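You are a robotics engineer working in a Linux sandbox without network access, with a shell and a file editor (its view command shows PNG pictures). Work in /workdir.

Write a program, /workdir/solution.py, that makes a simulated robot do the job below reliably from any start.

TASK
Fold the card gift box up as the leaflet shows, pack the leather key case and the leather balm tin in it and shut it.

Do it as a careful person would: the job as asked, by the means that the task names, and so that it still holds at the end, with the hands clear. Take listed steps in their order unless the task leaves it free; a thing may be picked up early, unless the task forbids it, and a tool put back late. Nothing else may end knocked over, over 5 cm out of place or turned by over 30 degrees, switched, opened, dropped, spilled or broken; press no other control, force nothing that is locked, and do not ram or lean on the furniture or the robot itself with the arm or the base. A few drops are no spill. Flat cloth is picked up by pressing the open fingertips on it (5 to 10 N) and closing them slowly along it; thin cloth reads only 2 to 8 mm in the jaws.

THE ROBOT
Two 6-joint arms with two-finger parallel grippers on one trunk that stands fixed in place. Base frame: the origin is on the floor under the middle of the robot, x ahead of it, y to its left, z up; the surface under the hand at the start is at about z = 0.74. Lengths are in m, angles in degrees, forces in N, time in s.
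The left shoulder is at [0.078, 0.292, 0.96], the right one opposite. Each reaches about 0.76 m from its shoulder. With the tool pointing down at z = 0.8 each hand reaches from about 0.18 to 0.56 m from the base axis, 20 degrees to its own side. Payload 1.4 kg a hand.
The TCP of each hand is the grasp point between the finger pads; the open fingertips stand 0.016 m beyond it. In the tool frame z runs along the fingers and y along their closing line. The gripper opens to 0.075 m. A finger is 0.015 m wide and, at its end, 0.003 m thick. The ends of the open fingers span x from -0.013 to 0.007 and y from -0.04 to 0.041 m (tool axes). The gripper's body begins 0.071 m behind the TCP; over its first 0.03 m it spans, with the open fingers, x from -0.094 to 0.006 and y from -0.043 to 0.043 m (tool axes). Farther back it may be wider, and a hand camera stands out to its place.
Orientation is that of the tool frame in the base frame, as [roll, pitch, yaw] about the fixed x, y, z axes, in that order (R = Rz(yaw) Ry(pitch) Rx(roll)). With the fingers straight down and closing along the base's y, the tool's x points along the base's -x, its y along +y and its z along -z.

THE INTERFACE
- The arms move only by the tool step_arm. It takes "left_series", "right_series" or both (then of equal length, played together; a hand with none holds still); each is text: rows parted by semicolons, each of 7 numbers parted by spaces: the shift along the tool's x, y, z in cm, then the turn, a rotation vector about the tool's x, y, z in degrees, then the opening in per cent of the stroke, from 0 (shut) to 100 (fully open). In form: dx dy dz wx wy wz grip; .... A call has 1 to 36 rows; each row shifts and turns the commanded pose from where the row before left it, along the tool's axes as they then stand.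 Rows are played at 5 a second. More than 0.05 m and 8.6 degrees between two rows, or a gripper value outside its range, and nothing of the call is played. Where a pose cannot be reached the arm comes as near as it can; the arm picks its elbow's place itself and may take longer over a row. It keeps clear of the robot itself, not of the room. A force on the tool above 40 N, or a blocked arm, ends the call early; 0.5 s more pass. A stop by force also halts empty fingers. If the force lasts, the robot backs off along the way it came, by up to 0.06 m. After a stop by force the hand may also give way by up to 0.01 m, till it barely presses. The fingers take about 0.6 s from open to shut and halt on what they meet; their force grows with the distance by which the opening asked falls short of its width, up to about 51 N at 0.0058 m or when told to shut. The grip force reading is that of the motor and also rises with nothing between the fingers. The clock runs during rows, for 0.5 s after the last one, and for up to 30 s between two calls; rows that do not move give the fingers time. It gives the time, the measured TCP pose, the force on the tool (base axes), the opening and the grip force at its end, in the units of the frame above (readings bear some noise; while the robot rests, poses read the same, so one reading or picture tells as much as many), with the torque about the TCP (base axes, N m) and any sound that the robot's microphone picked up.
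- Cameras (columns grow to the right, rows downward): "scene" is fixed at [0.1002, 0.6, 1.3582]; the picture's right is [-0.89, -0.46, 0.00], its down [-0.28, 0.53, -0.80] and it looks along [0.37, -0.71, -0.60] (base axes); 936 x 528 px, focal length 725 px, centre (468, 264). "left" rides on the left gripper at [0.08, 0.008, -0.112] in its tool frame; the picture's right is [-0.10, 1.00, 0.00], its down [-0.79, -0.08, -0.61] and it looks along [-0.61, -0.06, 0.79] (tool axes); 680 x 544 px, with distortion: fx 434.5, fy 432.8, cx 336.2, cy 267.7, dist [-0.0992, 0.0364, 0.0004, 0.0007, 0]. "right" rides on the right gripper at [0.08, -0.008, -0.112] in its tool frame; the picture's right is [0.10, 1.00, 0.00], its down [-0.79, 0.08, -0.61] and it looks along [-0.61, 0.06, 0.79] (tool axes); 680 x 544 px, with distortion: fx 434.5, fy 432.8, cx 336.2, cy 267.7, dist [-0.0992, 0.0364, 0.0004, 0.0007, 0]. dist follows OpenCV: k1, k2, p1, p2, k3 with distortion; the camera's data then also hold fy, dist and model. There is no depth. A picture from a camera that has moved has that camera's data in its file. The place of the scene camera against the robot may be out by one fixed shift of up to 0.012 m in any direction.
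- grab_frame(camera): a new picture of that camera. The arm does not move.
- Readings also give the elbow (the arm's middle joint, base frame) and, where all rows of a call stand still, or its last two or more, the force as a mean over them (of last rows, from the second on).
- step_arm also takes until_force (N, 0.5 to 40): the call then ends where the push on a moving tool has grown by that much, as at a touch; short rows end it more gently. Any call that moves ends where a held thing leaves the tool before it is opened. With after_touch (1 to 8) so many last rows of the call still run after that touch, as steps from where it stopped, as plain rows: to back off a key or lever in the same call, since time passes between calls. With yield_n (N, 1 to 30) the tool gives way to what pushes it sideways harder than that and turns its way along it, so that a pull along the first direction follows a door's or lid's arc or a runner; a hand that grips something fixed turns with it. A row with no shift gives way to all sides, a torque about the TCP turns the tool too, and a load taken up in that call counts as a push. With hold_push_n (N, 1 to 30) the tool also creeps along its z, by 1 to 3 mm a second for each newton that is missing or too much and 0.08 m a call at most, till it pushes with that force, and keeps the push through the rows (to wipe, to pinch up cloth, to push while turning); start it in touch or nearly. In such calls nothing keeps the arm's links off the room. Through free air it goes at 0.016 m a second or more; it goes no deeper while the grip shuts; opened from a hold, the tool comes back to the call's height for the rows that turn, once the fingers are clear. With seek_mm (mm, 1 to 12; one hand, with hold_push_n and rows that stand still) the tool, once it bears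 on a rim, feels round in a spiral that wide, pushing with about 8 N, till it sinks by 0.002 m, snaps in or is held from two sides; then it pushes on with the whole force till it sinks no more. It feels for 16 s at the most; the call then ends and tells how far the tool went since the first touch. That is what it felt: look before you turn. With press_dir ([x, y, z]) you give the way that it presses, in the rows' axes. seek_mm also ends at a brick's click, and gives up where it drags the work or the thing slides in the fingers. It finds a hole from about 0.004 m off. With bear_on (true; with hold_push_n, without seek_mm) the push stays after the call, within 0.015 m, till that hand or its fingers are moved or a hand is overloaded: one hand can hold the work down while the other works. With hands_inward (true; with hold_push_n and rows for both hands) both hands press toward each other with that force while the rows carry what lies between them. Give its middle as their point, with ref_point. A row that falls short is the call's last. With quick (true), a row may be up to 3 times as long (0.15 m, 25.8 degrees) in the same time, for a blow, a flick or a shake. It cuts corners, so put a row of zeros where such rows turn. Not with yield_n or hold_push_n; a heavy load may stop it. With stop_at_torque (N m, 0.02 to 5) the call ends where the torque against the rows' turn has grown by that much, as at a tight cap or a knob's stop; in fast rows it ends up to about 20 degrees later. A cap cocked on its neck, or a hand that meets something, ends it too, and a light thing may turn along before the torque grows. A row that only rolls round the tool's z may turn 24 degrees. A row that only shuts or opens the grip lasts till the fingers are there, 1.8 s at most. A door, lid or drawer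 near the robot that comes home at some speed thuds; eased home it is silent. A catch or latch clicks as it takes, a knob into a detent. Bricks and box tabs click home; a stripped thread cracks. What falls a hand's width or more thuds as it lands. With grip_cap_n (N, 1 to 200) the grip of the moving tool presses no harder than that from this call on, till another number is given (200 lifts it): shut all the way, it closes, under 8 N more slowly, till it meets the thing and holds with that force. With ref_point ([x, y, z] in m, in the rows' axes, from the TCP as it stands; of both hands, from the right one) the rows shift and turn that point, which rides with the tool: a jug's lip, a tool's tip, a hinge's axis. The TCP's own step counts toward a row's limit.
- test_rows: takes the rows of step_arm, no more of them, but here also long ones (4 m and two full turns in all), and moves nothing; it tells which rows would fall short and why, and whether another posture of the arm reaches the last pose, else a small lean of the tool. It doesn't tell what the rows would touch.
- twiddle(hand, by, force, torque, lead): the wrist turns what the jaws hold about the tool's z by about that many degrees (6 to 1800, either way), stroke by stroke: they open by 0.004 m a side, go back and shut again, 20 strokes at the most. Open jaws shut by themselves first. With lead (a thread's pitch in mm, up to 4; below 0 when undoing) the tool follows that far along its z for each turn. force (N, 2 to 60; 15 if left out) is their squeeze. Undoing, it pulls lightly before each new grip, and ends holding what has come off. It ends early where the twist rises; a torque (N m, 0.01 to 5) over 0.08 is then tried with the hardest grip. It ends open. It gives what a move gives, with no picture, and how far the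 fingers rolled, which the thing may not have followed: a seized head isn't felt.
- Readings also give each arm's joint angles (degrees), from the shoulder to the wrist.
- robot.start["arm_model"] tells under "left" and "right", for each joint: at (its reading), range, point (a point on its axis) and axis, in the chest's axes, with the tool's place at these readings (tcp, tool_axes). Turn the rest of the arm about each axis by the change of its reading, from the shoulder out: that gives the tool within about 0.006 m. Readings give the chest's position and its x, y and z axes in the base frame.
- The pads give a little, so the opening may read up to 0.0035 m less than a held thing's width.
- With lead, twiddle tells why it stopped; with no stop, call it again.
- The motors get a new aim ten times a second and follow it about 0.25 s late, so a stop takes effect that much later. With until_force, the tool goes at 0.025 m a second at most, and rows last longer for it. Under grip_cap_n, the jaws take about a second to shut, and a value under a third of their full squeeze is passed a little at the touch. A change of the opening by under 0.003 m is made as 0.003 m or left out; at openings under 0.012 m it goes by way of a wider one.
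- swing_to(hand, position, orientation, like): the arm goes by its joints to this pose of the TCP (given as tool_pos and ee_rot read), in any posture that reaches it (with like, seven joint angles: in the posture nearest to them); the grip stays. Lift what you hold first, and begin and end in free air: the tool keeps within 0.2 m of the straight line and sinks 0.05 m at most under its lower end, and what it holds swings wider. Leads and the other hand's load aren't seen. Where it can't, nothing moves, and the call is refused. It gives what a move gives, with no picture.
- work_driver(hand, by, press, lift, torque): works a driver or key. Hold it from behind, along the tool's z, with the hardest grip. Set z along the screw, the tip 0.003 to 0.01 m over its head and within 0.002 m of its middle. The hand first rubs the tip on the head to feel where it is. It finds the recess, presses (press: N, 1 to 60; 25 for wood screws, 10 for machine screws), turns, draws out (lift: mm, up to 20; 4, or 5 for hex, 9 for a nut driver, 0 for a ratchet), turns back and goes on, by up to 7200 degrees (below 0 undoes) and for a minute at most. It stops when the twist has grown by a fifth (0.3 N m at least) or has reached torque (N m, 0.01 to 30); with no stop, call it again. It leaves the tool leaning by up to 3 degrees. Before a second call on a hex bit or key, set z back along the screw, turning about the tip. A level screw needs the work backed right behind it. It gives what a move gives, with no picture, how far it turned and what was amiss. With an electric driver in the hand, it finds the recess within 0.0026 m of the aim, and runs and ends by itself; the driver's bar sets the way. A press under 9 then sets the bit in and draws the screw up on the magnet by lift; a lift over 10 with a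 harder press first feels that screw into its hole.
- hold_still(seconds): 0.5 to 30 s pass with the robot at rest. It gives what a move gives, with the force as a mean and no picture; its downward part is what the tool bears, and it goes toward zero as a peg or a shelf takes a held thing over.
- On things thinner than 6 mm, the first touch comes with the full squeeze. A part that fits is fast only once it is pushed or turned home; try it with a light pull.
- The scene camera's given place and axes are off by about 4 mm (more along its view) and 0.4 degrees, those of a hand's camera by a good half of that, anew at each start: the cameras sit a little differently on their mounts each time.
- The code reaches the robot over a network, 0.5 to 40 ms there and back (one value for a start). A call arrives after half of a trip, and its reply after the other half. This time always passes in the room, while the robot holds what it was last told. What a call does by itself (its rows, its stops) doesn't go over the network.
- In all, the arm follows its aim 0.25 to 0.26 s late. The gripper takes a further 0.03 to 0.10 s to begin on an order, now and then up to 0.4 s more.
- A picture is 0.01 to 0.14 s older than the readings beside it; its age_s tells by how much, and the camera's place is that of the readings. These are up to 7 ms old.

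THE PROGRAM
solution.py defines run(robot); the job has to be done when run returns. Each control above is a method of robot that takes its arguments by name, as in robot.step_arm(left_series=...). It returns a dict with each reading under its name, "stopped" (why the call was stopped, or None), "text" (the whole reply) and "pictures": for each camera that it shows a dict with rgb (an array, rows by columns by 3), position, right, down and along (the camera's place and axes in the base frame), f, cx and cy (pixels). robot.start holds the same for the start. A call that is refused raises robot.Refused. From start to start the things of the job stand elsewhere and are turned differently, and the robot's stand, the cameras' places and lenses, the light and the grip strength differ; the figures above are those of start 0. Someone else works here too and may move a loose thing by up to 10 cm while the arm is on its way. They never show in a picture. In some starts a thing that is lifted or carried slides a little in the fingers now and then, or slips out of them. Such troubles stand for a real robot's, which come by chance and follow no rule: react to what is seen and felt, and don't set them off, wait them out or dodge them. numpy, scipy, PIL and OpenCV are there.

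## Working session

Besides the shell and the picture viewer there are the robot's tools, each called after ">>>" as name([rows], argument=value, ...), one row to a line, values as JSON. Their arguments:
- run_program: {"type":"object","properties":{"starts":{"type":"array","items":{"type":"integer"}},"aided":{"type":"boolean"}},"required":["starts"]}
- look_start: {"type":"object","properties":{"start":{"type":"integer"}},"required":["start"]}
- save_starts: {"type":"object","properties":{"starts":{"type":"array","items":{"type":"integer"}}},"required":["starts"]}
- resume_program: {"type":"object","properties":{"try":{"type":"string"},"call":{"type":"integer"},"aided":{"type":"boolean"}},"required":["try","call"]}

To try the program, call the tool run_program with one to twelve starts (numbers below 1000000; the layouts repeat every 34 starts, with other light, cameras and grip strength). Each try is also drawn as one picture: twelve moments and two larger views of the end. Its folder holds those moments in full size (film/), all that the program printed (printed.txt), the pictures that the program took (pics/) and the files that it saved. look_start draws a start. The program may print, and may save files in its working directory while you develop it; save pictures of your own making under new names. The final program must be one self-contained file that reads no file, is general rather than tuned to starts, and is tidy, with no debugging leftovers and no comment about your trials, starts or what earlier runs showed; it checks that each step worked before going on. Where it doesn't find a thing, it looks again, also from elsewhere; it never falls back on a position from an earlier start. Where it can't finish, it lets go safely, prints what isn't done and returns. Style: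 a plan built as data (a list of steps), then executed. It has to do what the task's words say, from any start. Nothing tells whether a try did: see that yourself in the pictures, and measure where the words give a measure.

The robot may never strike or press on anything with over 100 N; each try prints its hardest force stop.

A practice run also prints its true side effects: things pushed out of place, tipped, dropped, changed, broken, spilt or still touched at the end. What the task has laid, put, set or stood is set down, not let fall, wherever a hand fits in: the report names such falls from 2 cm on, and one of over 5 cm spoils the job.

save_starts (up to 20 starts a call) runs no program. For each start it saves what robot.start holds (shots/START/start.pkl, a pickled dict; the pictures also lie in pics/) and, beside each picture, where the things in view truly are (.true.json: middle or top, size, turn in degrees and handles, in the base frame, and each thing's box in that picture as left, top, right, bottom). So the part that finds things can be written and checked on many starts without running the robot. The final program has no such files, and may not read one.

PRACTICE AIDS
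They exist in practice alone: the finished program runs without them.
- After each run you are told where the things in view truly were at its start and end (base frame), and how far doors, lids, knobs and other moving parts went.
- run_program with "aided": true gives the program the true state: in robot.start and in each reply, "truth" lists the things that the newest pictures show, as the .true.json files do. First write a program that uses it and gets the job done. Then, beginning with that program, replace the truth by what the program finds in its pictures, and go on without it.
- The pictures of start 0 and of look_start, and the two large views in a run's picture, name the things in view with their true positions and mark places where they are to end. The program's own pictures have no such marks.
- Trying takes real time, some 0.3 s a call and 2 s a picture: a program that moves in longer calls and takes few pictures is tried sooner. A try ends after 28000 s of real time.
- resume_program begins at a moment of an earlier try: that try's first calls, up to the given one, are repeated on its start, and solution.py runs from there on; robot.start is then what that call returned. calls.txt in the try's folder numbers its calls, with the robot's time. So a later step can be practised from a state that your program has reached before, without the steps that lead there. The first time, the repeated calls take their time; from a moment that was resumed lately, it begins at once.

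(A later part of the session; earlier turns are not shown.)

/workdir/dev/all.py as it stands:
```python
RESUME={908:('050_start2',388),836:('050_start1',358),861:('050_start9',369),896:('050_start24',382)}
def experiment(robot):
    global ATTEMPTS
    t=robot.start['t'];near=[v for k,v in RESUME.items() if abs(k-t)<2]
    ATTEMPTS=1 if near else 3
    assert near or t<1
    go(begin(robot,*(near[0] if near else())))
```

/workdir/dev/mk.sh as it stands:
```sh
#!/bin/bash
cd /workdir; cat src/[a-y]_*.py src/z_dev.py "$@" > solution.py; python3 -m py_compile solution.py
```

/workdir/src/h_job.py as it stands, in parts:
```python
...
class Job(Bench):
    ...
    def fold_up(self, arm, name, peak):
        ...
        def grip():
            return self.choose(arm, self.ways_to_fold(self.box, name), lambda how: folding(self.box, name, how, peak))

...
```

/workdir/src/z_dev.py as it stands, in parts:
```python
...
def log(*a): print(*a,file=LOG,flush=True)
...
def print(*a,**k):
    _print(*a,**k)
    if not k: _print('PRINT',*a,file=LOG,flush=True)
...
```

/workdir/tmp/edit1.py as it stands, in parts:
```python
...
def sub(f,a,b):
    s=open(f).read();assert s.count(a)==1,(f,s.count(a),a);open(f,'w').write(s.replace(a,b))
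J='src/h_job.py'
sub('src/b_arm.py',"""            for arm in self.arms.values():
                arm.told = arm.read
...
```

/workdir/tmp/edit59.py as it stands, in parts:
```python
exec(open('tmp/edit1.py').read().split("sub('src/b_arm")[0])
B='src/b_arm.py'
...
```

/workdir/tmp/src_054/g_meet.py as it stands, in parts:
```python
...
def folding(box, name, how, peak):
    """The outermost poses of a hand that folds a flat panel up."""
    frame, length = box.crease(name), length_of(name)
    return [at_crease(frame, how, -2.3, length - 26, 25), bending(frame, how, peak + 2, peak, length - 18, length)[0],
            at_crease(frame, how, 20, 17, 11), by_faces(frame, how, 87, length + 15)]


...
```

```bash
cd /workdir && for i in $(seq 0 33); do echo -n "$i: $(awk '/STEP fold one/{f=1;next} /STEP/{f=0} f' /tmp/fake/$i/log.txt | grep chose | sed -E 's/ +chose //; s/grip:1 //; s/drag:3 (.).*/drag\1/' | uniq | awk '{printf "%s; ",$0}' | cut -c1-70) $(grep 'STEP end' /tmp/fake/$i/log.txt | awk '{print $4}')"; echo; done; python3 - <<'EOF'
import re,glob,collections
D=collections.defaultdict(list)
for i in range(34):
    for l in open('/tmp/fake/%d/log.txt'%i):
        if l.startswith('STEP'): st=l[5:].split(' call')[0]
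        elif 'chose' in l: D[st,l.split()[1]].append(float(l.split()[-1]))
for k,v in D.items():
    if min(v)<14: print(k,len(v),sorted(v)[:8])
EOF
```

```text
0: dragR; R (0, 10, -25) room 19; R (0, 10, -25) room 14; R (0, 10, -25)  261
1: dragR; R (0, 10, 25) room 16; R (0, 10, 25) room 19; R (0, 10, 25) roo 257
2: R (180, 20, -25) room 24; R (180, 20, -25) room 20; R (180, 20, -25) r 259
3: L (180, 10, 0) room 15; L (180, 10, -25) room 28; L (180, 10, 0) room  254
4: dragR; R (0, 10, 0) room 15; R (0, 10, 0) room 17; R (0, 10, 0) room 2 270
5: dragR; R (0, 10, 0) room 12; R (0, 10, 0) room 16; R (0, 10, 0) room 2 264
6: dragR; R (0, 10, 0) room 26; R (0, 10, 0) room 27; R (0, 10, 0) room 2 273
7: dragL; L (180, 20, -25) room 18; L (180, 20, -25) room 16; L (180, 20, 260
8: dragL; L (180, 20, -25) room 14; L (180, 20, -25) room 18; L (180, 20, 268
9: R (180, 20, -25) room 20; R (180, 20, -25) room 22; R (180, 20, -25) r 254
10: dragL; L (180, 10, -25) room 15; L (180, 20, 0) room 17; L (180, 20, 0 268
11: L (180, 20, -25) room 16; L (180, 20, -25) room 15;  273
12: dragR; R (0, 10, 25) room 13; R (0, 20, 0) room 19; R (0, 20, 0) room  273
13: dragR; R (180, 10, 0) room 13; R (0, 10, 25) room 14; R (180, -10, 0)  266
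14: dragL; L (180, 20, -25) room 17; L (180, 20, -25) room 19; L (180, 20, 263
15: dragR; R (0, 10, 25) room 16; R (0, 10, 25) room 13; R (180, 0, 0) roo 265
16: R (180, 20, 0) room 25; R (180, 20, 0) room 16; R (180, 20, 0) room 19 263
17: dragR; R (0, 10, 25) room 13; R (180, 0, 0) room 15;  270
18: dragR; R (180, 10, -25) room 13; R (0, 0, 0) room 15; R (0, 0, 0) room 271
19: dragR; R (180, 10, 25) room 17; R (180, 10, 25) room 13; R (180, 0, 0) 264
20: R (0, 0, 0) room 27; R (0, 0, 0) room 30;  253
21: R (0, 10, 0) room 21; R (0, 10, 0) room 15;  255
22: dragL; L (180, 20, -25) room 22; L (180, 20, -25) room 19;  263
23: dragR; R (180, 0, 0) room 13; R (180, 0, 0) room 17; R (180, 10, 25) r 253
24: dragR; R (0, 10, 25) room 13; R (0, 10, 25) room 15; R (0, 10, 0) room 279
25: dragR; R (0, 20, 25) room 25; R (0, 20, 0) room 13; R (0, 20, 0) room  268
26: dragR; R (0, 10, 25) room 12; R (0, 10, 25) room 18; R (0, 10, 0) room 278
27: dragR; R (0, 20, 0) room 18; R (0, 20, 0) room 12;  273
28: dragR; R (0, 10, 0) room 19; R (0, 10, 0) room 17;  261
29: dragR; R (0, 10, 0) room 16; R (0, 10, 0) room 13;  265
30: dragR; R (0, 10, 0) room 15; R (180, 10, 25) room 13; R (0, 10, 25) ro 263
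31: dragR; R (0, 10, 25) room 15; R (0, 10, 0) room 14; R (0, 10, 0) room  268
32: dragR; R (180, 0, 25) room 17; R (180, 0, 0) room 13;  264
33: dragR; R (180, 0, 0) room 15; R (180, 0, 0) room 16; R (180, 10, 25) r 275
('put the balm tin aside', 'put_aside:20') 34 [13.0, 14.0, 14.0, 18.0, 18.0, 21.0, 23.0, 26.0]
('put the key case aside', 'put_aside:20') 34 [12.0, 13.0, 14.0, 14.0, 14.0, 15.0, 15.0, 15.0]
('fold one side up', 'drag:3') 27 [13.0, 16.0, 17.0, 18.0, 18.0, 19.0, 21.0, 21.0]
('fold one side up', 'grip:1') 102 [12.0, 12.0, 12.0, 12.0, 13.0, 13.0, 13.0, 13.0]
('fold the other side up', 'grip:1') 102 [12.0, 15.0, 15.0, 15.0, 16.0, 17.0, 17.0, 17.0]
('turn the front ears in', 'turn_ears:8') 68 [12.0, 14.0, 14.0, 15.0, 15.0, 15.0, 16.0, 17.0]
('turn the front ears in', 'pin:2') 34 [12.0, 13.0, 14.0, 14.0, 15.0, 16.0, 17.0, 17.0]
('turn the back ears in', 'turn_ears:8') 68 [11.0, 16.0, 17.0, 18.0, 18.0, 21.0, 22.0, 23.0]
('turn the back ears in', 'pin:2') 34 [12.0, 12.0, 12.0, 12.0, 13.0, 13.0, 13.0, 13.0]
('raise the front wall', 'raise_front:11') 34 [12.0, 12.0, 13.0, 13.0, 14.0, 14.0, 15.0, 15.0]
('roll the front wall over the ears', 'pin:2') 34 [7.0, 7.0, 7.0, 8.0, 8.0, 8.0, 8.0, 8.0]
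('raise the back wall', 'raise_back:11') 34 [12.0, 12.0, 14.0, 15.0, 16.0, 17.0, 19.0, 20.0]
('raise the back wall', 'raise_back:17') 34 [12.0, 13.0, 13.0, 14.0, 14.0, 15.0, 15.0, 15.0]
('fold the near wing', 'grip:1') 102 [12.0, 14.0, 14.0, 16.0, 16.0, 19.0, 19.0, 20.0]
('fold the far wing', 'grip:1') 102 [13.0, 15.0, 17.0, 17.0, 17.0, 17.0, 18.0, 23.0]
('fold the flap', 'grip:1') 102 [12.0, 12.0, 12.0, 12.0, 13.0, 13.0, 14.0, 14.0]
('pack the key case', 'pack:13') 34 [13.0, 14.0, 14.0, 14.0, 15.0, 15.0, 15.0, 17.0]
('shut the box', 'shut:7') 34 [13.0, 18.0, 22.0, 23.0, 23.0, 25.0, 26.0, 26.0]
```

```bash
cd /workdir && python3 - <<'EOF'
exec(open('tmp/edit1.py').read().split("sub('src/b_arm")[0])
sub(J,"lambda how: folding(self.box, name, how, peak))","lambda how: folding(self.box, name, how, peak),\n                               enough=18)")
EOF
grep -h -B2 -A2 "draw_near:1" runs/054*/log.txt | grep -v chose | cut -c1-130; grep -h "lock_front:10" runs/054*/log.txt | cut -c1-120; grep -h DONE runs/054*/log.txt | cut -c1-150; dev/mk.sh dev/all.py; sed -i 's/ATTEMPTS=1 if near else 3/ATTEMPTS=4/' dev/all.py; dev/mk.sh dev/all.py; rm -rf tmp/src_055; cp -r src tmp/src_055; python3 dev/fake.py 28
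```

```text
 [ -0   0.   -0 763. ]
 [  0.    0.    0.    1. ]] room 53
  58 draw_near:10 L[-74 -274 52] a[3 -1 0] F[-5 1 -1] g0.0/36 | 484 -48 185  
  60 find key case 0.27 [636 280] 162 err [0 3] 1 z750
  62 find key case 0.30 [596 294] 162 err [-40 17] 1 z750
--
 [ -0   0.   -0 764. ]
 [  0.    0.    0.    1. ]] room 128
  47 draw_near:10 L[-116 -311 54] a[0 -2 -2] F[1 -4 -2] g0.0/40 | 459 -224 206  
  49 find balm tin 0.79 [434 104] 0 err [-1 1] 0 z750
--
 [ -0   0.   -0 763. ]
 [  0.    0.    0.    1. ]] room 31
  59 draw_near:10 L[-208 -277 53] a[1 -2 -2] F[-4 4 -2] g0.0/35 | 459 -224 206  
  61 find key case 0.73 [532 112] 124 err [-4 5] 0 z750
--
 [ -0   0.   -0 763. ]
 [  0.    0.    0.    1. ]] room 37
  74 draw_near:10 L[-155 -241 53] a[0 -2 -1] F[2 -2 -3] g0.0/41 | 466 -133 201  
  76 find key case 0.75 [532 146] 42 err [-4 3] 0 z750
  250 lock_front:10 L[3 -63 47] a[-3 1 9] F[1 0 23] g0.0/46 | 406 -29 180 to=91 in=88 
  252 lock_front:10 L[3 -63 48] a[-3 1 7] F[-1 0 23] g0.0/40 | 403 -33 181 to=90 in=89 
  249 lock_front:10 L[1 -64 49] a[-2 1 7] F[0 0 23] g0.0/40 | 390 -30 180 to=90 in=89 
  244 lock_front:10 L[0 -66 49] a[0 3 6] F[1 1 24] g0.0/39 | 406 -27 181 to=89 in=90 
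  245 lock_front:10 L[1 -64 51] a[0 1 4] F[0 0 24] g0.0/39 | 405 -30 180 to=90 in=89 
  249 lock_front:10 L[4 -65 48] a[-3 2 7] F[-1 1 23] g0.0/44 | 405 -33 180 to=90 in=90 
  242 lock_front:10 L[3 -67 48] a[-3 2 8] F[1 0 23] g0.0/41 | 403 -33 180 to=89 in=90 
  234 lock_front:10 L[3 -65 48] a[-3 3 8] F[2 0 22] g0.0/40 | 408 -29 180 to=88 in=91 
  260 lock_front:10 L[2 -64 48] a[-1 1 7] F[1 -1 23] g0.0/39 | 403 -34 180 to=90 in=90 
  243 lock_front:10 L[6 -62 49] a[-3 1 7] F[0 0 24] g0.0/44 | 403 -32 180 to=91 in=88 
  224 lock_front:10 L[6 -64 45] a[-5 1 10] F[-3 2 22] g0.0/43 | 404 -31 180 to=89 in=90 
DONE fr=89 to=88 in=91 ba=88 li=94 fl=86 s+=90 fe+=90 be+=90 w+=90 s-=90 fe-=90 be-=90 w-=95
DONE fr=89 to=88 in=92 ba=88 li=93 fl=86 s+=90 fe+=90 be+=90 w+=93 s-=90 fe-=90 be-=90 w-=94
DONE fr=89 to=87 in=92 ba=88 li=93 fl=86 s+=90 fe+=90 be+=90 w+=94 s-=90 fe-=90 be-=90 w-=94
DONE fr=90 to=85 in=94 ba=88 li=94 fl=86 s+=90 fe+=90 be+=90 w+=93 s-=90 fe-=90 be-=90 w-=92
DONE fr=89 to=90 in=90 ba=88 li=93 fl=86 s+=90 fe+=90 be+=90 w+=93 s-=90 fe-=90 be-=90 w-=94
DONE fr=89 to=87 in=92 ba=88 li=93 fl=86 s+=90 fe+=90 be+=90 w+=94 s-=90 fe-=90 be-=90 w-=94
DONE fr=89 to=87 in=92 ba=88 li=93 fl=87 s+=90 fe+=90 be+=90 w+=90 s-=90 fe-=90 be-=90 w-=92
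DONE fr=90 to=85 in=94 ba=88 li=94 fl=86 s+=90 fe+=90 be+=90 w+=94 s-=90 fe-=90 be-=90 w-=90
DONE fr=89 to=86 in=93 ba=88 li=93 fl=86 s+=90 fe+=90 be+=90 w+=94 s-=90 fe-=90 be-=90 w-=91
DONE fr=89 to=87 in=92 ba=88 li=93 fl=87 s+=90 fe+=90 be+=90 w+=93 s-=90 fe-=90 be-=90 w-=92
DONE fr=89 to=88 in=91 ba=88 li=94 fl=86 s+=90 fe+=90 be+=90 w+=89 s-=90 fe-=90 be-=90 w-=92
28 t=809
```

>>> run_program(starts=[48,62,64,38,39,40,58,60,61,65,41,42], aided=true)

```text
start 48: the program ran to its end; ended at 983 s after 398 calls; force stops 0; side effects: none; picture: runs/055_start48/film.png
truly, at the start (base frame, m): card gift box middle [0.431, -0.07, 0.741], turned -174.0 degrees; leather key case middle [0.534, 0.201, 0.75], turned 120.0 degrees; card gift box inside top [0.431, -0.072, 0.743], turned -174.0 degrees; leather balm tin middle [0.417, 0.195, 0.75], turned -72.0 degrees; card gift box right side middle [0.32, -0.082, 0.741], turned to -0.0 degrees (shut 90.0, open 0.0); card gift box right back ear middle [0.329, -0.173, 0.741], turned to 0.0 degrees (shut 90.0, open 0.0); card gift box right front ear middle [0.31, 0.01, 0.741], turned to -0.0 degrees (shut 90.0, open 0.0); card gift box back wall middle [0.441, -0.162, 0.741], turned to -0.0 degrees (shut 90.0, open 0.0); card gift box front wall middle [0.421, 0.022, 0.741], turned to -0.0 degrees (shut 90.0, open 0.0); card gift box inner wall middle [0.415, 0.079, 0.741], turned to -0.0 degrees (shut 90.0, open 0.0); card gift box wall top middle [0.418, 0.05, 0.741], turned to -0.0 degrees (shut 90.0, open 0.0); card gift box right lid wing middle [0.35, -0.262, 0.741], turned to 0.0 degrees (shut 90.0, open 0.0); card gift box lid middle [0.45, -0.248, 0.741], turned to -0.0 degrees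 (shut 90.0, open 0.0); card gift box left side middle [0.543, -0.058, 0.741], turned to -0.0 degrees (shut 90.0, open 0.0); card gift box left back ear middle [0.552, -0.149, 0.741], turned to 0.0 degrees (shut 90.0, open 0.0); card gift box left front ear middle [0.533, 0.034, 0.741], turned to -0.0 degrees (shut 90.0, open 0.0)
truly, at the end (base frame, m): card gift box middle [0.407, 0.013, 0.741], turned 180.0 degrees; card gift box right front ear middle [0.35, 0.077, 0.767], turned to 89.6 degrees (shut 90.0, open 0.0); card gift box wall top middle [0.407, 0.076, 0.793], turned to 89.2 degrees (shut 90.0, open 0.0)
truly, parts that move: card gift box right side turns from 90 (shut) to 0 (open) degrees: -0 at the start, -0 to 147.2 on the way, 89.8 at the end; card gift box right back ear turns from 90 (shut) to 0 (open) degrees: 0 at the start, -25.5 to 155.5 on the way, 89.6 at the end; card gift box right front ear turns from 90 (shut) to 0 (open) degrees: -0 at the start, -25.2 to 152.4 on the way, 89.6 at the end; card gift box back wall turns from 90 (shut) to 0 (open) degrees: -0 at the start, -1.8 to 90.5 on the way, 87.6 at the end; card gift box front wall turns from 90 (shut) to 0 (open) degrees: -0 at the start, -1.5 to 90.3 on the way, 89.4 at the end; card gift box inner wall turns from 90 (shut) to 0 (open) degrees: -0 at the start, -0 to 109.8 on the way, 90 at the end; card gift box wall top turns from 90 (shut) to 0 (open) degrees: -0 at the start, -0.2 to 97.4 on the way, 89.2 at the end; card gift box right lid wing turns from 90 (shut) to 0 (open) degrees: 0 at the start, 0 to 160.4 on the way, 93.2 at the end

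start 62: the program ran to its end; ended at 1034 s after 409 calls; force stops 0; side effects: none; picture: runs/055_start62/film.png
truly, at the start (base frame, m): card gift box middle [0.472, -0.182, 0.741], turned 174.0 degrees; leather key case middle [0.536, 0.063, 0.75], turned -62.0 degrees; card gift box inside top [0.471, -0.184, 0.743], turned 174.0 degrees; leather balm tin middle [0.375, 0.083, 0.75], turned -66.0 degrees; card gift box right side middle [0.36, -0.171, 0.741], turned to -0.0 degrees (shut 90.0, open 0.0); card gift box right back ear middle [0.351, -0.262, 0.741], turned to 0.0 degrees (shut 90.0, open 0.0); card gift box right front ear middle [0.37, -0.079, 0.741], turned to -0.0 degrees (shut 90.0, open 0.0); card gift box right lid wing middle [0.353, -0.353, 0.741], turned to 0.0 degrees (shut 90.0, open 0.0); card gift box back wall middle [0.462, -0.274, 0.741], turned to -0.0 degrees (shut 90.0, open 0.0); card gift box front wall middle [0.481, -0.09, 0.741], turned to -0.0 degrees (shut 90.0, open 0.0); card gift box wall top middle [0.484, -0.062, 0.741], turned to -0.0 degrees (shut 90.0, open 0.0); card gift box inner wall middle [0.487, -0.033, 0.741], turned to -0.0 degrees (shut 90.0, open 0.0); card gift box lid middle [0.453, -0.36, 0.741], turned to -0.0 degrees (shut 90.0, open 0.0); card gift box left side middle [0.583, -0.194, 0.741], turned to -0.0 degrees (shut 90.0, open 0.0); card gift box left back ear middle [0.574, -0.285, 0.741], turned to 0.0 degrees (shut 90.0, open 0.0); card gift box lid flap middle [0.445, -0.442, 0.741], turned to 0.0 degrees (shut 90.0, open 0.0)
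truly, at the end (base frame, m): card gift box middle [0.401, 0.016, 0.741], turned 179.0 degrees; card gift box right front ear middle [0.344, 0.08, 0.767], turned to 89.6 degrees (shut 90.0, open 0.0); card gift box wall top middle [0.402, 0.079, 0.793], turned to 86.6 degrees (shut 90.0, open 0.0); card gift box front wall middle [0.402, 0.083, 0.767], turned to 89.4 degrees (shut 90.0, open 0.0)
truly, parts that move: card gift box right side turns from 90 (shut) to 0 (open) degrees: -0 at the start, -0 to 148.3 on the way, 89.8 at the end; card gift box right back ear turns from 90 (shut) to 0 (open) degrees: 0 at the start, -27.7 to 155.9 on the way, 89.5 at the end; card gift box right front ear turns from 90 (shut) to 0 (open) degrees: -0 at the start, -27.4 to 152.6 on the way, 89.6 at the end; card gift box right lid wing turns from 90 (shut) to 0 (open) degrees: 0 at the start, 0 to 155.8 on the way, 90.9 at the end; card gift box back wall turns from 90 (shut) to 0 (open) degrees: -0 at the start, -1.1 to 90.5 on the way, 87.6 at the end; card gift box front wall turns from 90 (shut) to 0 (open) degrees: -0 at the start, -1.9 to 90.5 on the way, 89.4 at the end; card gift box wall top turns from 90 (shut) to 0 (open) degrees: -0 at the start, -0.1 to 97.4 on the way, 86.6 at the end; card gift box inner wall turns from 90 (shut) to 0 (open) degrees: -0 at the start, -0 to 109.7 on the way, 92.6 at the end
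Trying to fold one side up: the robot stopped early (stopped in row 19 (right hand): the arm was blocked (hand on something outside); the commanded pose is now the measured one)

start 64: the program ran to its end; ended at 991 s after 390 calls; force stops 0; side effects: none; picture: runs/055_start64/film.png
truly, at the start (base frame, m): card gift box middle [0.457, -0.19, 0.741], turned 178.0 degrees; leather key case middle [0.535, 0.077, 0.75], turned -108.0 degrees; card gift box inside top [0.457, -0.191, 0.743], turned 178.0 degrees; leather balm tin middle [0.436, 0.061, 0.75], turned -97.0 degrees; card gift box right side middle [0.345, -0.185, 0.741], turned to -0.0 degrees (shut 90.0, open 0.0); card gift box right back ear middle [0.342, -0.277, 0.741], turned to 0.0 degrees (shut 90.0, open 0.0); card gift box right front ear middle [0.349, -0.093, 0.741], turned to -0.0 degrees (shut 90.0, open 0.0); card gift box back wall middle [0.454, -0.282, 0.741], turned to -0.0 degrees (shut 90.0, open 0.0); card gift box right lid wing middle [0.349, -0.368, 0.741], turned to 0.0 degrees (shut 90.0, open 0.0); card gift box front wall middle [0.461, -0.097, 0.741], turned to -0.0 degrees (shut 90.0, open 0.0); card gift box lid middle [0.45, -0.369, 0.741], turned to -0.0 degrees (shut 90.0, open 0.0); card gift box wall top middle [0.462, -0.069, 0.741], turned to -0.0 degrees (shut 90.0, open 0.0); card gift box inner wall middle [0.463, -0.04, 0.741], turned to -0.0 degrees (shut 90.0, open 0.0); card gift box left side middle [0.569, -0.194, 0.741], turned to -0.0 degrees (shut 90.0, open 0.0); card gift box left back ear middle [0.565, -0.286, 0.741], turned to 0.0 degrees (shut 90.0, open 0.0); card gift box lid flap middle [0.447, -0.451, 0.741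], turned to 0.0 degrees (shut 90.0, open 0.0)
truly, at the end (base frame, m): card gift box middle [0.406, 0.009, 0.741], turned 180.0 degrees; card gift box right front ear middle [0.349, 0.073, 0.767], turned to 89.6 degrees (shut 90.0, open 0.0); card gift box wall top middle [0.406, 0.073, 0.793], turned to 83.6 degrees (shut 90.0, open 0.0); card gift box front wall middle [0.406, 0.076, 0.767], turned to 89.5 degrees (shut 90.0, open 0.0)
truly, parts that move: card gift box right side turns from 90 (shut) to 0 (open) degrees: -0 at the start, -0 to 147.5 on the way, 89.8 at the end; card gift box right back ear turns from 90 (shut) to 0 (open) degrees: 0 at the start, -26.6 to 155.9 on the way, 89.5 at the end; card gift box right front ear turns from 90 (shut) to 0 (open) degrees: -0 at the start, -26.2 to 152.7 on the way, 89.6 at the end; card gift box back wall turns from 90 (shut) to 0 (open) degrees: -0 at the start, -1.8 to 90.5 on the way, 87.6 at the end; card gift box right lid wing turns from 90 (shut) to 0 (open) degrees: 0 at the start, 0 to 159.9 on the way, 92 at the end; card gift box front wall turns from 90 (shut) to 0 (open) degrees: -0 at the start, -1.9 to 90.4 on the way, 89.5 at the end; card gift box lid turns from 90 (shut) to 0 (open) degrees: -0 at the start, -1 to 93.5 on the way, 93.5 at the end; card gift box wall top turns from 90 (shut) to 0 (open) degrees: -0 at the start, -0.2 to 97.6 on the way, 83.6 at the end

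start 38: the program ran to its end; ended at 1114 s after 446 calls; force stops 0; side effects: none; picture: runs/055_start38/film.png
truly, at the start (base frame, m): card gift box middle [0.479, -0.181, 0.741], turned 177.0 degrees; leather key case middle [0.637, 0.129, 0.75], turned 115.0 degrees; card gift box inside top [0.479, -0.182, 0.743], turned 177.0 degrees; leather balm tin middle [0.508, 0.139, 0.75], turned -89.0 degrees; card gift box right side middle [0.367, -0.174, 0.741], turned to -0.0 degrees (shut 90.0, open 0.0); card gift box right back ear middle [0.362, -0.266, 0.741], turned to 0.0 degrees (shut 90.0, open 0.0); card gift box back wall middle [0.474, -0.273, 0.741], turned to -0.0 degrees (shut 90.0, open 0.0); card gift box right front ear middle [0.372, -0.082, 0.741], turned to -0.0 degrees (shut 90.0, open 0.0); card gift box right lid wing middle [0.368, -0.357, 0.741], turned to 0.0 degrees (shut 90.0, open 0.0); card gift box front wall middle [0.484, -0.088, 0.741], turned to -0.0 degrees (shut 90.0, open 0.0); card gift box lid middle [0.469, -0.36, 0.741], turned to -0.0 degrees (shut 90.0, open 0.0); card gift box wall top middle [0.486, -0.06, 0.741], turned to -0.0 degrees (shut 90.0, open 0.0); card gift box inner wall middle [0.487, -0.031, 0.741], turned to -0.0 degrees (shut 90.0, open 0.0); card gift box left side middle [0.591, -0.187, 0.741], turned to -0.0 degrees (shut 90.0, open 0.0); card gift box left back ear middle [0.585, -0.279, 0.741], turned to 0.0 degrees (shut 90.0, open 0.0); card gift box lid flap middle [0.464, -0.442, 0.741], turned to 0.0 degrees (shut 90.0, open 0.0)
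truly, at the end (base frame, m): card gift box middle [0.407, 0.013, 0.741], turned 179.0 degrees; card gift box right front ear middle [0.351, 0.077, 0.767], turned to 89.6 degrees (shut 90.0, open 0.0); card gift box wall top middle [0.408, 0.076, 0.793], turned to 87.7 degrees (shut 90.0, open 0.0)
truly, parts that move: card gift box right side turns from 90 (shut) to 0 (open) degrees: -0 at the start, -0 to 147.4 on the way, 89.8 at the end; card gift box right back ear turns from 90 (shut) to 0 (open) degrees: 0 at the start, -26.3 to 155.7 on the way, 89.5 at the end; card gift box back wall turns from 90 (shut) to 0 (open) degrees: -0 at the start, -1.3 to 90.5 on the way, 87.6 at the end; card gift box right front ear turns from 90 (shut) to 0 (open) degrees: -0 at the start, -25.9 to 152.8 on the way, 89.6 at the end; card gift box right lid wing turns from 90 (shut) to 0 (open) degrees: 0 at the start, 0 to 158 on the way, 91.2 at the end; card gift box front wall turns from 90 (shut) to 0 (open) degrees: -0 at the start, -0.9 to 90.5 on the way, 89.4 at the end; card gift box lid turns from 90 (shut) to 0 (open) degrees: -0 at the start, -0.9 to 95.3 on the way, 93.6 at the end; card gift box wall top turns from 90 (shut) to 0 (open) degrees: -0 at the start, -0.2 to 97.6 on the way, 87.7 at the end
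Trying to pack the balm tin: the balm tin is not between the fingers
Trying to shut the box: the flap does not go in

start 39: the program ran to its end; ended at 1090 s after 434 calls; force stops 0; side effects: none; picture: runs/055_start39/film.png
truly, at the start (base frame, m): card gift box middle [0.455, -0.19, 0.741], turned -179.0 degrees; leather key case middle [0.583, 0.0, 0.75], turned -119.0 degrees; card gift box inside top [0.455, -0.192, 0.743], turned -179.0 degrees; leather balm tin middle [0.459, 0.041, 0.75], turned -61.0 degrees; card gift box right side middle [0.343, -0.193, 0.741], turned to -0.0 degrees (shut 90.0, open 0.0); card gift box right back ear middle [0.345, -0.284, 0.741], turned to 0.0 degrees (shut 90.0, open 0.0); card gift box right front ear middle [0.341, -0.1, 0.741], turned to -0.0 degrees (shut 90.0, open 0.0); card gift box back wall middle [0.457, -0.282, 0.741], turned to -0.0 degrees (shut 90.0, open 0.0); card gift box right lid wing middle [0.358, -0.375, 0.741], turned to 0.0 degrees (shut 90.0, open 0.0); card gift box front wall middle [0.453, -0.098, 0.741], turned to -0.0 degrees (shut 90.0, open 0.0); card gift box wall top middle [0.452, -0.069, 0.741], turned to -0.0 degrees (shut 90.0, open 0.0); card gift box lid middle [0.459, -0.369, 0.741], turned to -0.0 degrees (shut 90.0, open 0.0); card gift box inner wall middle [0.452, -0.04, 0.741], turned to -0.0 degrees (shut 90.0, open 0.0); card gift box left side middle [0.567, -0.188, 0.741], turned to -0.0 degrees (shut 90.0, open 0.0); card gift box left back ear middle [0.569, -0.279, 0.741], turned to 0.0 degrees (shut 90.0, open 0.0); card gift box left front ear middle [0.565, -0.095, 0.741], turned to -0.0 degrees (shut 90.0, open 0.0)
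truly, at the end (base frame, m): card gift box middle [0.4, 0.016, 0.741], turned -180.0 degrees; card gift box right front ear middle [0.342, 0.079, 0.767], turned to 89.6 degrees (shut 90.0, open 0.0); card gift box wall top middle [0.399, 0.08, 0.793], turned to 88.1 degrees (shut 90.0, open 0.0); card gift box front wall middle [0.399, 0.083, 0.767], turned to 89.4 degrees (shut 90.0, open 0.0)
truly, parts that move: card gift box right side turns from 90 (shut) to 0 (open) degrees: -0 at the start, -0 to 147.8 on the way, 89.8 at the end; card gift box right back ear turns from 90 (shut) to 0 (open) degrees: 0 at the start, -27.4 to 156.3 on the way, 89.5 at the end; card gift box right front ear turns from 90 (shut) to 0 (open) degrees: -0 at the start, -27.1 to 153 on the way, 89.6 at the end; card gift box back wall turns from 90 (shut) to 0 (open) degrees: -0 at the start, -1.9 to 90.5 on the way, 87.6 at the end; card gift box right lid wing turns from 90 (shut) to 0 (open) degrees: 0 at the start, 0 to 159.7 on the way, 93 at the end; card gift box front wall turns from 90 (shut) to 0 (open) degrees: -0 at the start, -2.3 to 90.4 on the way, 89.4 at the end; card gift box wall top turns from 90 (shut) to 0 (open) degrees: -0 at the start, -0.1 to 97.6 on the way, 88.1 at the end; card gift box lid turns from 90 (shut) to 0 (open) degrees: -0 at the start, -0.7 to 93.1 on the way, 93.1 at the end
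Trying to put the key case aside: the key case is not between the fingers

start 40: the program ran to its end; ended at 1045 s after 410 calls; force stops 0; side effects: none; picture: runs/055_start40/film.png
truly, at the start (base frame, m): card gift box middle [0.493, -0.204, 0.741], turned -149.0 degrees; leather key case middle [0.638, 0.017, 0.75], turned 158.0 degrees; card gift box inside top [0.494, -0.206, 0.743], turned -149.0 degrees; leather balm tin middle [0.477, 0.091, 0.75], turned -96.0 degrees; card gift box right front ear middle [0.35, -0.183, 0.741], turned to -0.0 degrees (shut 90.0, open 0.0); card gift box right side middle [0.397, -0.262, 0.741], turned to -0.0 degrees (shut 90.0, open 0.0); card gift box front wall middle [0.446, -0.125, 0.741], turned to -0.0 degrees (shut 90.0, open 0.0); card gift box wall top middle [0.431, -0.101, 0.741], turned to -0.0 degrees (shut 90.0, open 0.0); card gift box right back ear middle [0.445, -0.341, 0.741], turned to 0.0 degrees (shut 90.0, open 0.0); card gift box inner wall middle [0.416, -0.076, 0.741], turned to -0.0 degrees (shut 90.0, open 0.0); card gift box back wall middle [0.541, -0.283, 0.741], turned to -0.0 degrees (shut 90.0, open 0.0); card gift box right lid wing middle [0.501, -0.412, 0.741], turned to 0.0 degrees (shut 90.0, open 0.0); card gift box left front ear middle [0.541, -0.067, 0.741], turned to -0.0 degrees (shut 90.0, open 0.0); card gift box left side middle [0.589, -0.146, 0.741], turned to -0.0 degrees (shut 90.0, open 0.0); card gift box lid middle [0.586, -0.358, 0.741], turned to -0.0 degrees (shut 90.0, open 0.0); card gift box left back ear middle [0.637, -0.225, 0.741], turned to 0.0 degrees (shut 90.0, open 0.0)
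truly, at the end (base frame, m): card gift box middle [0.406, 0.009, 0.741], turned -179.0 degrees; card gift box right front ear middle [0.347, 0.071, 0.767], turned to 89.6 degrees (shut 90.0, open 0.0); card gift box wall top middle [0.404, 0.073, 0.793], turned to 87.9 degrees (shut 90.0, open 0.0)
truly, parts that move: card gift box right front ear turns from 90 (shut) to 0 (open) degrees: -0 at the start, -27.4 to 152.2 on the way, 89.6 at the end; card gift box right side turns from 90 (shut) to 0 (open) degrees: -0 at the start, -0 to 147.9 on the way, 89.7 at the end; card gift box front wall turns from 90 (shut) to 0 (open) degrees: -0 at the start, -0.6 to 90.4 on the way, 89.4 at the end; card gift box wall top turns from 90 (shut) to 0 (open) degrees: -0 at the start, -0.2 to 97.4 on the way, 87.9 at the end; card gift box right back ear turns from 90 (shut) to 0 (open) degrees: 0 at the start, -27.7 to 155.1 on the way, 89.6 at the end; card gift box inner wall turns from 90 (shut) to 0 (open) degrees: -0 at the start, -0 to 109.7 on the way, 91.3 at the end; card gift box back wall turns from 90 (shut) to 0 (open) degrees: -0 at the start, -1 to 90.5 on the way, 87.6 at the end; card gift box right lid wing turns from 90 (shut) to 0 (open) degrees: 0 at the start, 0 to 160.1 on the way, 93.9 at the end

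start 58: the program ran to its end; ended at 1036 s after 402 calls; force stops 0; side effects: none; picture: runs/055_start58/film.png
truly, at the start (base frame, m): card gift box middle [0.5, -0.179, 0.741], turned -156.0 degrees; leather key case middle [0.592, 0.123, 0.75], turned -72.0 degrees; card gift box inside top [0.501, -0.18, 0.743], turned -156.0 degrees; leather balm tin middle [0.492, 0.094, 0.75], turned -81.0 degrees; card gift box right lid wing middle [0.484, -0.386, 0.741], turned to 0.0 degrees (shut 90.0, open 0.0); card gift box right back ear middle [0.436, -0.308, 0.741], turned to 0.0 degrees (shut 90.0, open 0.0); card gift box right side middle [0.398, -0.225, 0.741], turned to -0.0 degrees (shut 90.0, open 0.0); card gift box lid middle [0.574, -0.342, 0.741], turned to -0.0 degrees (shut 90.0, open 0.0); card gift box right front ear middle [0.36, -0.141, 0.741], turned to -0.0 degrees (shut 90.0, open 0.0); card gift box back wall middle [0.538, -0.263, 0.741], turned to -0.0 degrees (shut 90.0, open 0.0); card gift box lid flap middle [0.609, -0.417, 0.741], turned to 0.0 degrees (shut 90.0, open 0.0)
truly, at the end (base frame, m): card gift box middle [0.402, 0.02, 0.741], turned -179.0 degrees; card gift box right front ear middle [0.344, 0.083, 0.767], turned to 89.6 degrees (shut 90.0, open 0.0); card gift box wall top middle [0.401, 0.084, 0.793], turned to 86.7 degrees (shut 90.0, open 0.0); card gift box front wall middle [0.401, 0.087, 0.767], turned to 89.4 degrees (shut 90.0, open 0.0)
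truly, parts that move: card gift box right lid wing turns from 90 (shut) to 0 (open) degrees: 0 at the start, 0 to 161.2 on the way, 94 at the end; card gift box right back ear turns from 90 (shut) to 0 (open) degrees: 0 at the start, -27.8 to 155.9 on the way, 89.5 at the end; card gift box right side turns from 90 (shut) to 0 (open) degrees: -0 at the start, -0 to 148.2 on the way, 89.8 at the end; card gift box lid turns from 90 (shut) to 0 (open) degrees: -0 at the start, -2.1 to 93.1 on the way, 93.1 at the end; card gift box right front ear turns from 90 (shut) to 0 (open) degrees: -0 at the start, -27.8 to 152.6 on the way, 89.6 at the end; card gift box back wall turns from 90 (shut) to 0 (open) degrees: -0 at the start, -1 to 90.5 on the way, 87.6 at the end; card gift box lid flap turns from 90 (shut) to 0 (open) degrees: 0 at the start, 0 to 117.6 on the way, 86.7 at the end; card gift box front wall turns from 90 (shut) to 0 (open) degrees: -0 at the start, -1.4 to 90.4 on the way, 89.4 at the end

start 60: the program ran to its end; ended at 1069 s after 410 calls; force stops 0; side effects: none; picture: runs/055_start60/film.png
truly, at the start (base frame, m): card gift box middle [0.467, -0.198, 0.741], turned -12.0 degrees; leather key case middle [0.637, 0.137, 0.75], turned -71.0 degrees; card gift box inside top [0.468, -0.196, 0.743], turned -12.0 degrees; leather balm tin middle [0.533, 0.134, 0.75], turned -120.0 degrees; card gift box left front ear middle [0.339, -0.265, 0.741], turned to -0.0 degrees (shut 90.0, open 0.0); card gift box left side middle [0.358, -0.174, 0.741], turned to -0.0 degrees (shut 90.0, open 0.0); card gift box front wall middle [0.448, -0.288, 0.741], turned to -0.0 degrees (shut 90.0, open 0.0); card gift box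 left back ear middle [0.377, -0.085, 0.741], turned to 0.0 degrees (shut 90.0, open 0.0); card gift box wall top middle [0.442, -0.316, 0.741], turned to -0.0 degrees (shut 90.0, open 0.0); card gift box inner wall middle [0.436, -0.344, 0.741], turned to -0.0 degrees (shut 90.0, open 0.0); card gift box back wall middle [0.487, -0.107, 0.741], turned to -0.0 degrees (shut 90.0, open 0.0); card gift box left lid wing middle [0.406, 0.002, 0.741], turned to 0.0 degrees (shut 90.0, open 0.0); card gift box right front ear middle [0.558, -0.311, 0.741], turned to -0.0 degrees (shut 90.0, open 0.0); card gift box right side middle [0.577, -0.221, 0.741], turned to -0.0 degrees (shut 90.0, open 0.0); card gift box lid middle [0.505, -0.022, 0.741], turned to -0.0 degrees (shut 90.0, open 0.0); card gift box right back ear middle [0.596, -0.131, 0.741], turned to 0.0 degrees (shut 90.0, open 0.0)
truly, at the end (base frame, m): card gift box middle [0.407, 0.009, 0.741], turned -180.0 degrees; card gift box right front ear middle [0.349, 0.072, 0.767], turned to 89.6 degrees (shut 90.0, open 0.0); card gift box wall top middle [0.406, 0.073, 0.793], turned to 87.2 degrees (shut 90.0, open 0.0); card gift box front wall middle [0.406, 0.076, 0.767], turned to 89.4 degrees (shut 90.0, open 0.0)
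truly, parts that move: card gift box left front ear turns from 90 (shut) to 0 (open) degrees: -0 at the start, -26.2 to 146.3 on the way, 89.6 at the end; card gift box left side turns from 90 (shut) to 0 (open) degrees: -0 at the start, -0 to 147.6 on the way, 89.8 at the end; card gift box front wall turns from 90 (shut) to 0 (open) degrees: -0 at the start, -1.8 to 90.5 on the way, 89.4 at the end; card gift box left back ear turns from 90 (shut) to 0 (open) degrees: 0 at the start, -26.5 to 145.1 on the way, 89.5 at the end; card gift box wall top turns from 90 (shut) to 0 (open) degrees: -0 at the start, -0.1 to 97.5 on the way, 87.2 at the end; card gift box inner wall turns from 90 (shut) to 0 (open) degrees: -0 at the start, -0 to 107.2 on the way, 92 at the end; card gift box back wall turns from 90 (shut) to 0 (open) degrees: -0 at the start, -0.8 to 90.5 on the way, 87.6 at the end; card gift box left lid wing turns from 90 (shut) to 0 (open) degrees: 0 at the start, 0 to 161.8 on the way, 94.4 at the end

start 61: the program ran to its end; ended at 1008 s after 392 calls; force stops 0; side effects: none; picture: runs/055_start61/film.png
truly, at the start (base frame, m): card gift box middle [0.52, -0.066, 0.741], turned 163.0 degrees; leather key case middle [0.639, 0.24, 0.75], turned 111.0 degrees; card gift box inside top [0.519, -0.067, 0.743], turned 163.0 degrees; leather balm tin middle [0.544, 0.222, 0.75], turned -114.0 degrees; card gift box lid flap middle [0.446, -0.317, 0.741], turned to 0.0 degrees (shut 90.0, open 0.0); card gift box right lid wing middle [0.371, -0.212, 0.741], turned to 0.0 degrees (shut 90.0, open 0.0); card gift box lid middle [0.469, -0.238, 0.741], turned to -0.0 degrees (shut 90.0, open 0.0); card gift box left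 lid wing middle [0.565, -0.269, 0.741], turned to 0.0 degrees (shut 90.0, open 0.0); card gift box right back ear middle [0.386, -0.122, 0.741], turned to 0.0 degrees (shut 90.0, open 0.0); card gift box back wall middle [0.494, -0.154, 0.741], turned to -0.0 degrees (shut 90.0, open 0.0)
truly, at the end (base frame, m): card gift box middle [0.453, 0.012, 0.741], turned -180.0 degrees
truly, parts that move: card gift box lid flap turns from 90 (shut) to 0 (open) degrees: 0 at the start, 0 to 119.3 on the way, 85.9 at the end; card gift box right lid wing turns from 90 (shut) to 0 (open) degrees: 0 at the start, 0 to 156.9 on the way, 91.6 at the end; card gift box lid turns from 90 (shut) to 0 (open) degrees: -0 at the start, -0.3 to 93.9 on the way, 93.9 at the end; card gift box left lid wing turns from 90 (shut) to 0 (open) degrees: 0 at the start, 0 to 152.8 on the way, 90 at the end; card gift box right back ear turns from 90 (shut) to 0 (open) degrees: 0 at the start, -27.8 to 155.3 on the way, 89.5 at the end; card gift box back wall turns from 90 (shut) to 0 (open) degrees: -0 at the start, -1.1 to 90.5 on the way, 87.6 at the end; card gift box right front ear turns from 90 (shut) to 0 (open) degrees: -0 at the start, -27.8 to 152.8 on the way, 89.6 at the end; card gift box right side turns from 90 (shut) to 0 (open) degrees: -0 at the start, -0 to 148 on the way, 89.8 at the end

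start 65: the program ran to its end; ended at 551 s after 225 calls; force stops 0; side effects: order box roll is still touched; picture: runs/055_start65/film.png
truly, at the start (base frame, m): card gift box middle [0.534, -0.169, 0.741], turned 173.0 degrees; leather key case middle [0.633, 0.062, 0.75], turned 161.0 degrees; card gift box inside top [0.533, -0.17, 0.743], turned 173.0 degrees; leather balm tin middle [0.471, 0.056, 0.75], turned -90.0 degrees; card gift box right lid wing middle [0.411, -0.337, 0.741], turned to 0.0 degrees (shut 90.0, open 0.0); card gift box lid flap middle [0.502, -0.428, 0.741], turned to 0.0 degrees (shut 90.0, open 0.0); card gift box right back ear middle [0.411, -0.246, 0.741], turned to 0.0 degrees (shut 90.0, open 0.0); card gift box lid middle [0.512, -0.347, 0.741], turned to -0.0 degrees (shut 90.0, open 0.0); card gift box back wall middle [0.522, -0.26, 0.741], turned to -0.0 degrees (shut 90.0, open 0.0)
truly, at the end (base frame, m): leather key case middle [0.485, 0.374, 0.75], turned 180.0 degrees; leather balm tin middle [0.377, 0.375, 0.75], turned -90.0 degrees
truly, parts that move: card gift box right lid wing turns from 90 (shut) to 0 (open) degrees: 0 at the start, 0 to 0.1 on the way, 0.1 at the end; card gift box lid flap turns from 90 (shut) to 0 (open) degrees: 0 at the start, 0 to 0 on the way, 0 at the end; card gift box right back ear turns from 90 (shut) to 0 (open) degrees: 0 at the start, 0 to 0.2 on the way, 0.1 at the end; card gift box lid turns from 90 (shut) to 0 (open) degrees: -0 at the start, -0.7 to 0.5 on the way, -0.7 at the end; card gift box back wall turns from 90 (shut) to 0 (open) degrees: -0 at the start, -1.2 to 1.2 on the way, -1.2 at the end; card gift box right side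 turns from 90 (shut) to 0 (open) degrees: -0 at the start, -0 to 27.8 on the way, 9.6 at the end; card gift box right front ear turns from 90 (shut) to 0 (open) degrees: -0 at the start, -134.8 to -0 on the way, -16.7 at the end; card gift box left lid wing turns from 90 (shut) to 0 (open) degrees: 0 at the start, 0 to 1.1 on the way, 1.1 at the end
Trying to fold the other side up: the side+ has not come up
Trying to fold the other side up: the box does not show as it should
Trying to fold the other side up: the box does not show as it should
Trying to fold the other side up: the box does not show as it should

start 41: the program ran to its end; ended at 986 s after 389 calls; force stops 0; side effects: none; picture: runs/055_start41/film.png
truly, at the start (base frame, m): card gift box middle [0.377, -0.043, 0.741], turned -177.0 degrees; leather key case middle [0.469, 0.227, 0.75], turned -172.0 degrees; card gift box inside top [0.377, -0.045, 0.743], turned -177.0 degrees; leather balm tin middle [0.362, 0.222, 0.75], turned -115.0 degrees; card gift box right back ear middle [0.27, -0.14, 0.741], turned to 0.0 degrees (shut 90.0, open 0.0); card gift box back wall middle [0.382, -0.135, 0.741], turned to -0.0 degrees (shut 90.0, open 0.0); card gift box right side middle [0.265, -0.049, 0.741], turned to -0.0 degrees (shut 90.0, open 0.0); card gift box right lid wing middle [0.286, -0.23, 0.741], turned to 0.0 degrees (shut 90.0, open 0.0); card gift box lid middle [0.386, -0.222, 0.741], turned to -0.0 degrees (shut 90.0, open 0.0); card gift box right front ear middle [0.261, 0.044, 0.741], turned to -0.0 degrees (shut 90.0, open 0.0); card gift box front wall middle [0.373, 0.049, 0.741], turned to -0.0 degrees (shut 90.0, open 0.0); card gift box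 left back ear middle [0.494, -0.129, 0.741], turned to 0.0 degrees (shut 90.0, open 0.0); card gift box inner wall middle [0.37, 0.106, 0.741], turned to -0.0 degrees (shut 90.0, open 0.0); card gift box left side middle [0.489, -0.037, 0.741], turned to -0.0 degrees (shut 90.0, open 0.0); card gift box wall top middle [0.371, 0.078, 0.741], turned to -0.0 degrees (shut 90.0, open 0.0); card gift box left lid wing middle [0.487, -0.22, 0.741], turned to 0.0 degrees (shut 90.0, open 0.0)
truly, at the end (base frame, m): card gift box middle [0.369, 0.012, 0.741], turned 180.0 degrees; card gift box right front ear middle [0.312, 0.075, 0.767], turned to 89.6 degrees (shut 90.0, open 0.0); card gift box wall top middle [0.369, 0.076, 0.793], turned to 88.2 degrees (shut 90.0, open 0.0); card gift box front wall middle [0.369, 0.079, 0.767], turned to 89.4 degrees (shut 90.0, open 0.0); card gift box inner wall middle [0.369, 0.072, 0.768], turned to 91.0 degrees (shut 90.0, open 0.0); card gift box lid flap middle [0.369, 0.067, 0.768], turned to 86.0 degrees (shut 90.0, open 0.0)
truly, parts that move: card gift box right back ear turns from 90 (shut) to 0 (open) degrees: 0 at the start, -16.6 to 155.7 on the way, 89.6 at the end; card gift box back wall turns from 90 (shut) to 0 (open) degrees: -0 at the start, -2.9 to 90.5 on the way, 87.6 at the end; card gift box right side turns from 90 (shut) to 0 (open) degrees: -0 at the start, -0 to 143.8 on the way, 89.8 at the end; card gift box right lid wing turns from 90 (shut) to 0 (open) degrees: 0 at the start, 0 to 158.6 on the way, 92.6 at the end; card gift box lid turns from 90 (shut) to 0 (open) degrees: -0 at the start, -1.9 to 93.8 on the way, 93.8 at the end; card gift box right front ear turns from 90 (shut)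 to 0 (open) degrees: -0 at the start, -16.3 to 152.4 on the way, 89.6 at the end; card gift box front wall turns from 90 (shut) to 0 (open) degrees: -0 at the start, -2.1 to 90.4 on the way, 89.4 at the end; card gift box left back ear turns from 90 (shut) to 0 (open) degrees: 0 at the start, -23.9 to 150.8 on the way, 89.5 at the end

start 42: the program ran to its end; ended at 1022 s after 403 calls; force stops 0; side effects: none; picture: runs/055_start42/film.png
truly, at the start (base frame, m): card gift box middle [0.407, -0.038, 0.741], turned -170.0 degrees; leather key case middle [0.516, 0.215, 0.75], turned 30.0 degrees; card gift box inside top [0.407, -0.04, 0.743], turned -170.0 degrees; leather balm tin middle [0.405, 0.184, 0.75], turned -80.0 degrees; card gift box right lid wing middle [0.339, -0.235, 0.741], turned to 0.0 degrees (shut 90.0, open 0.0); card gift box lid flap middle [0.452, -0.296, 0.741], turned to 0.0 degrees (shut 90.0, open 0.0); card gift box lid middle [0.438, -0.215, 0.741], turned to -0.0 degrees (shut 90.0, open 0.0); card gift box right back ear middle [0.312, -0.148, 0.741], turned to 0.0 degrees (shut 90.0, open 0.0); card gift box back wall middle [0.423, -0.129, 0.741], turned to -0.0 degrees (shut 90.0, open 0.0); card gift box left lid wing middle [0.538, -0.2, 0.741], turned to 0.0 degrees (shut 90.0, open 0.0); card gift box right side middle [0.296, -0.058, 0.741], turned to -0.0 degrees (shut 90.0, open 0.0)
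truly, at the end (base frame, m): card gift box middle [0.399, 0.017, 0.741], turned -180.0 degrees; card gift box right front ear middle [0.341, 0.08, 0.767], turned to 89.6 degrees (shut 90.0, open 0.0); card gift box wall top middle [0.398, 0.081, 0.793], turned to 86.7 degrees (shut 90.0, open 0.0); card gift box front wall middle [0.398, 0.084, 0.767], turned to 89.4 degrees (shut 90.0, open 0.0)
truly, parts that move: card gift box right lid wing turns from 90 (shut) to 0 (open) degrees: 0 at the start, 0 to 162.3 on the way, 94.6 at the end; card gift box lid flap turns from 90 (shut) to 0 (open) degrees: 0 at the start, 0 to 121.2 on the way, 86.5 at the end; card gift box lid turns from 90 (shut) to 0 (open) degrees: -0 at the start, -1.9 to 93.2 on the way, 93.2 at the end; card gift box right back ear turns from 90 (shut) to 0 (open) degrees: 0 at the start, -26.6 to 156 on the way, 89.5 at the end; card gift box back wall turns from 90 (shut) to 0 (open) degrees: -0 at the start, -1.4 to 90.5 on the way, 87.6 at the end; card gift box left lid wing turns from 90 (shut) to 0 (open) degrees: 0 at the start, 0 to 147.5 on the way, 88 at the end; card gift box right side turns from 90 (shut) to 0 (open) degrees: -0 at the start, -0 to 147.5 on the way, 89.8 at the end; card gift box inner wall turns from 90 (shut) to 0 (open) degrees: -0 at the start, -0 to 109.9 on the way, 92.5 at the end
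```

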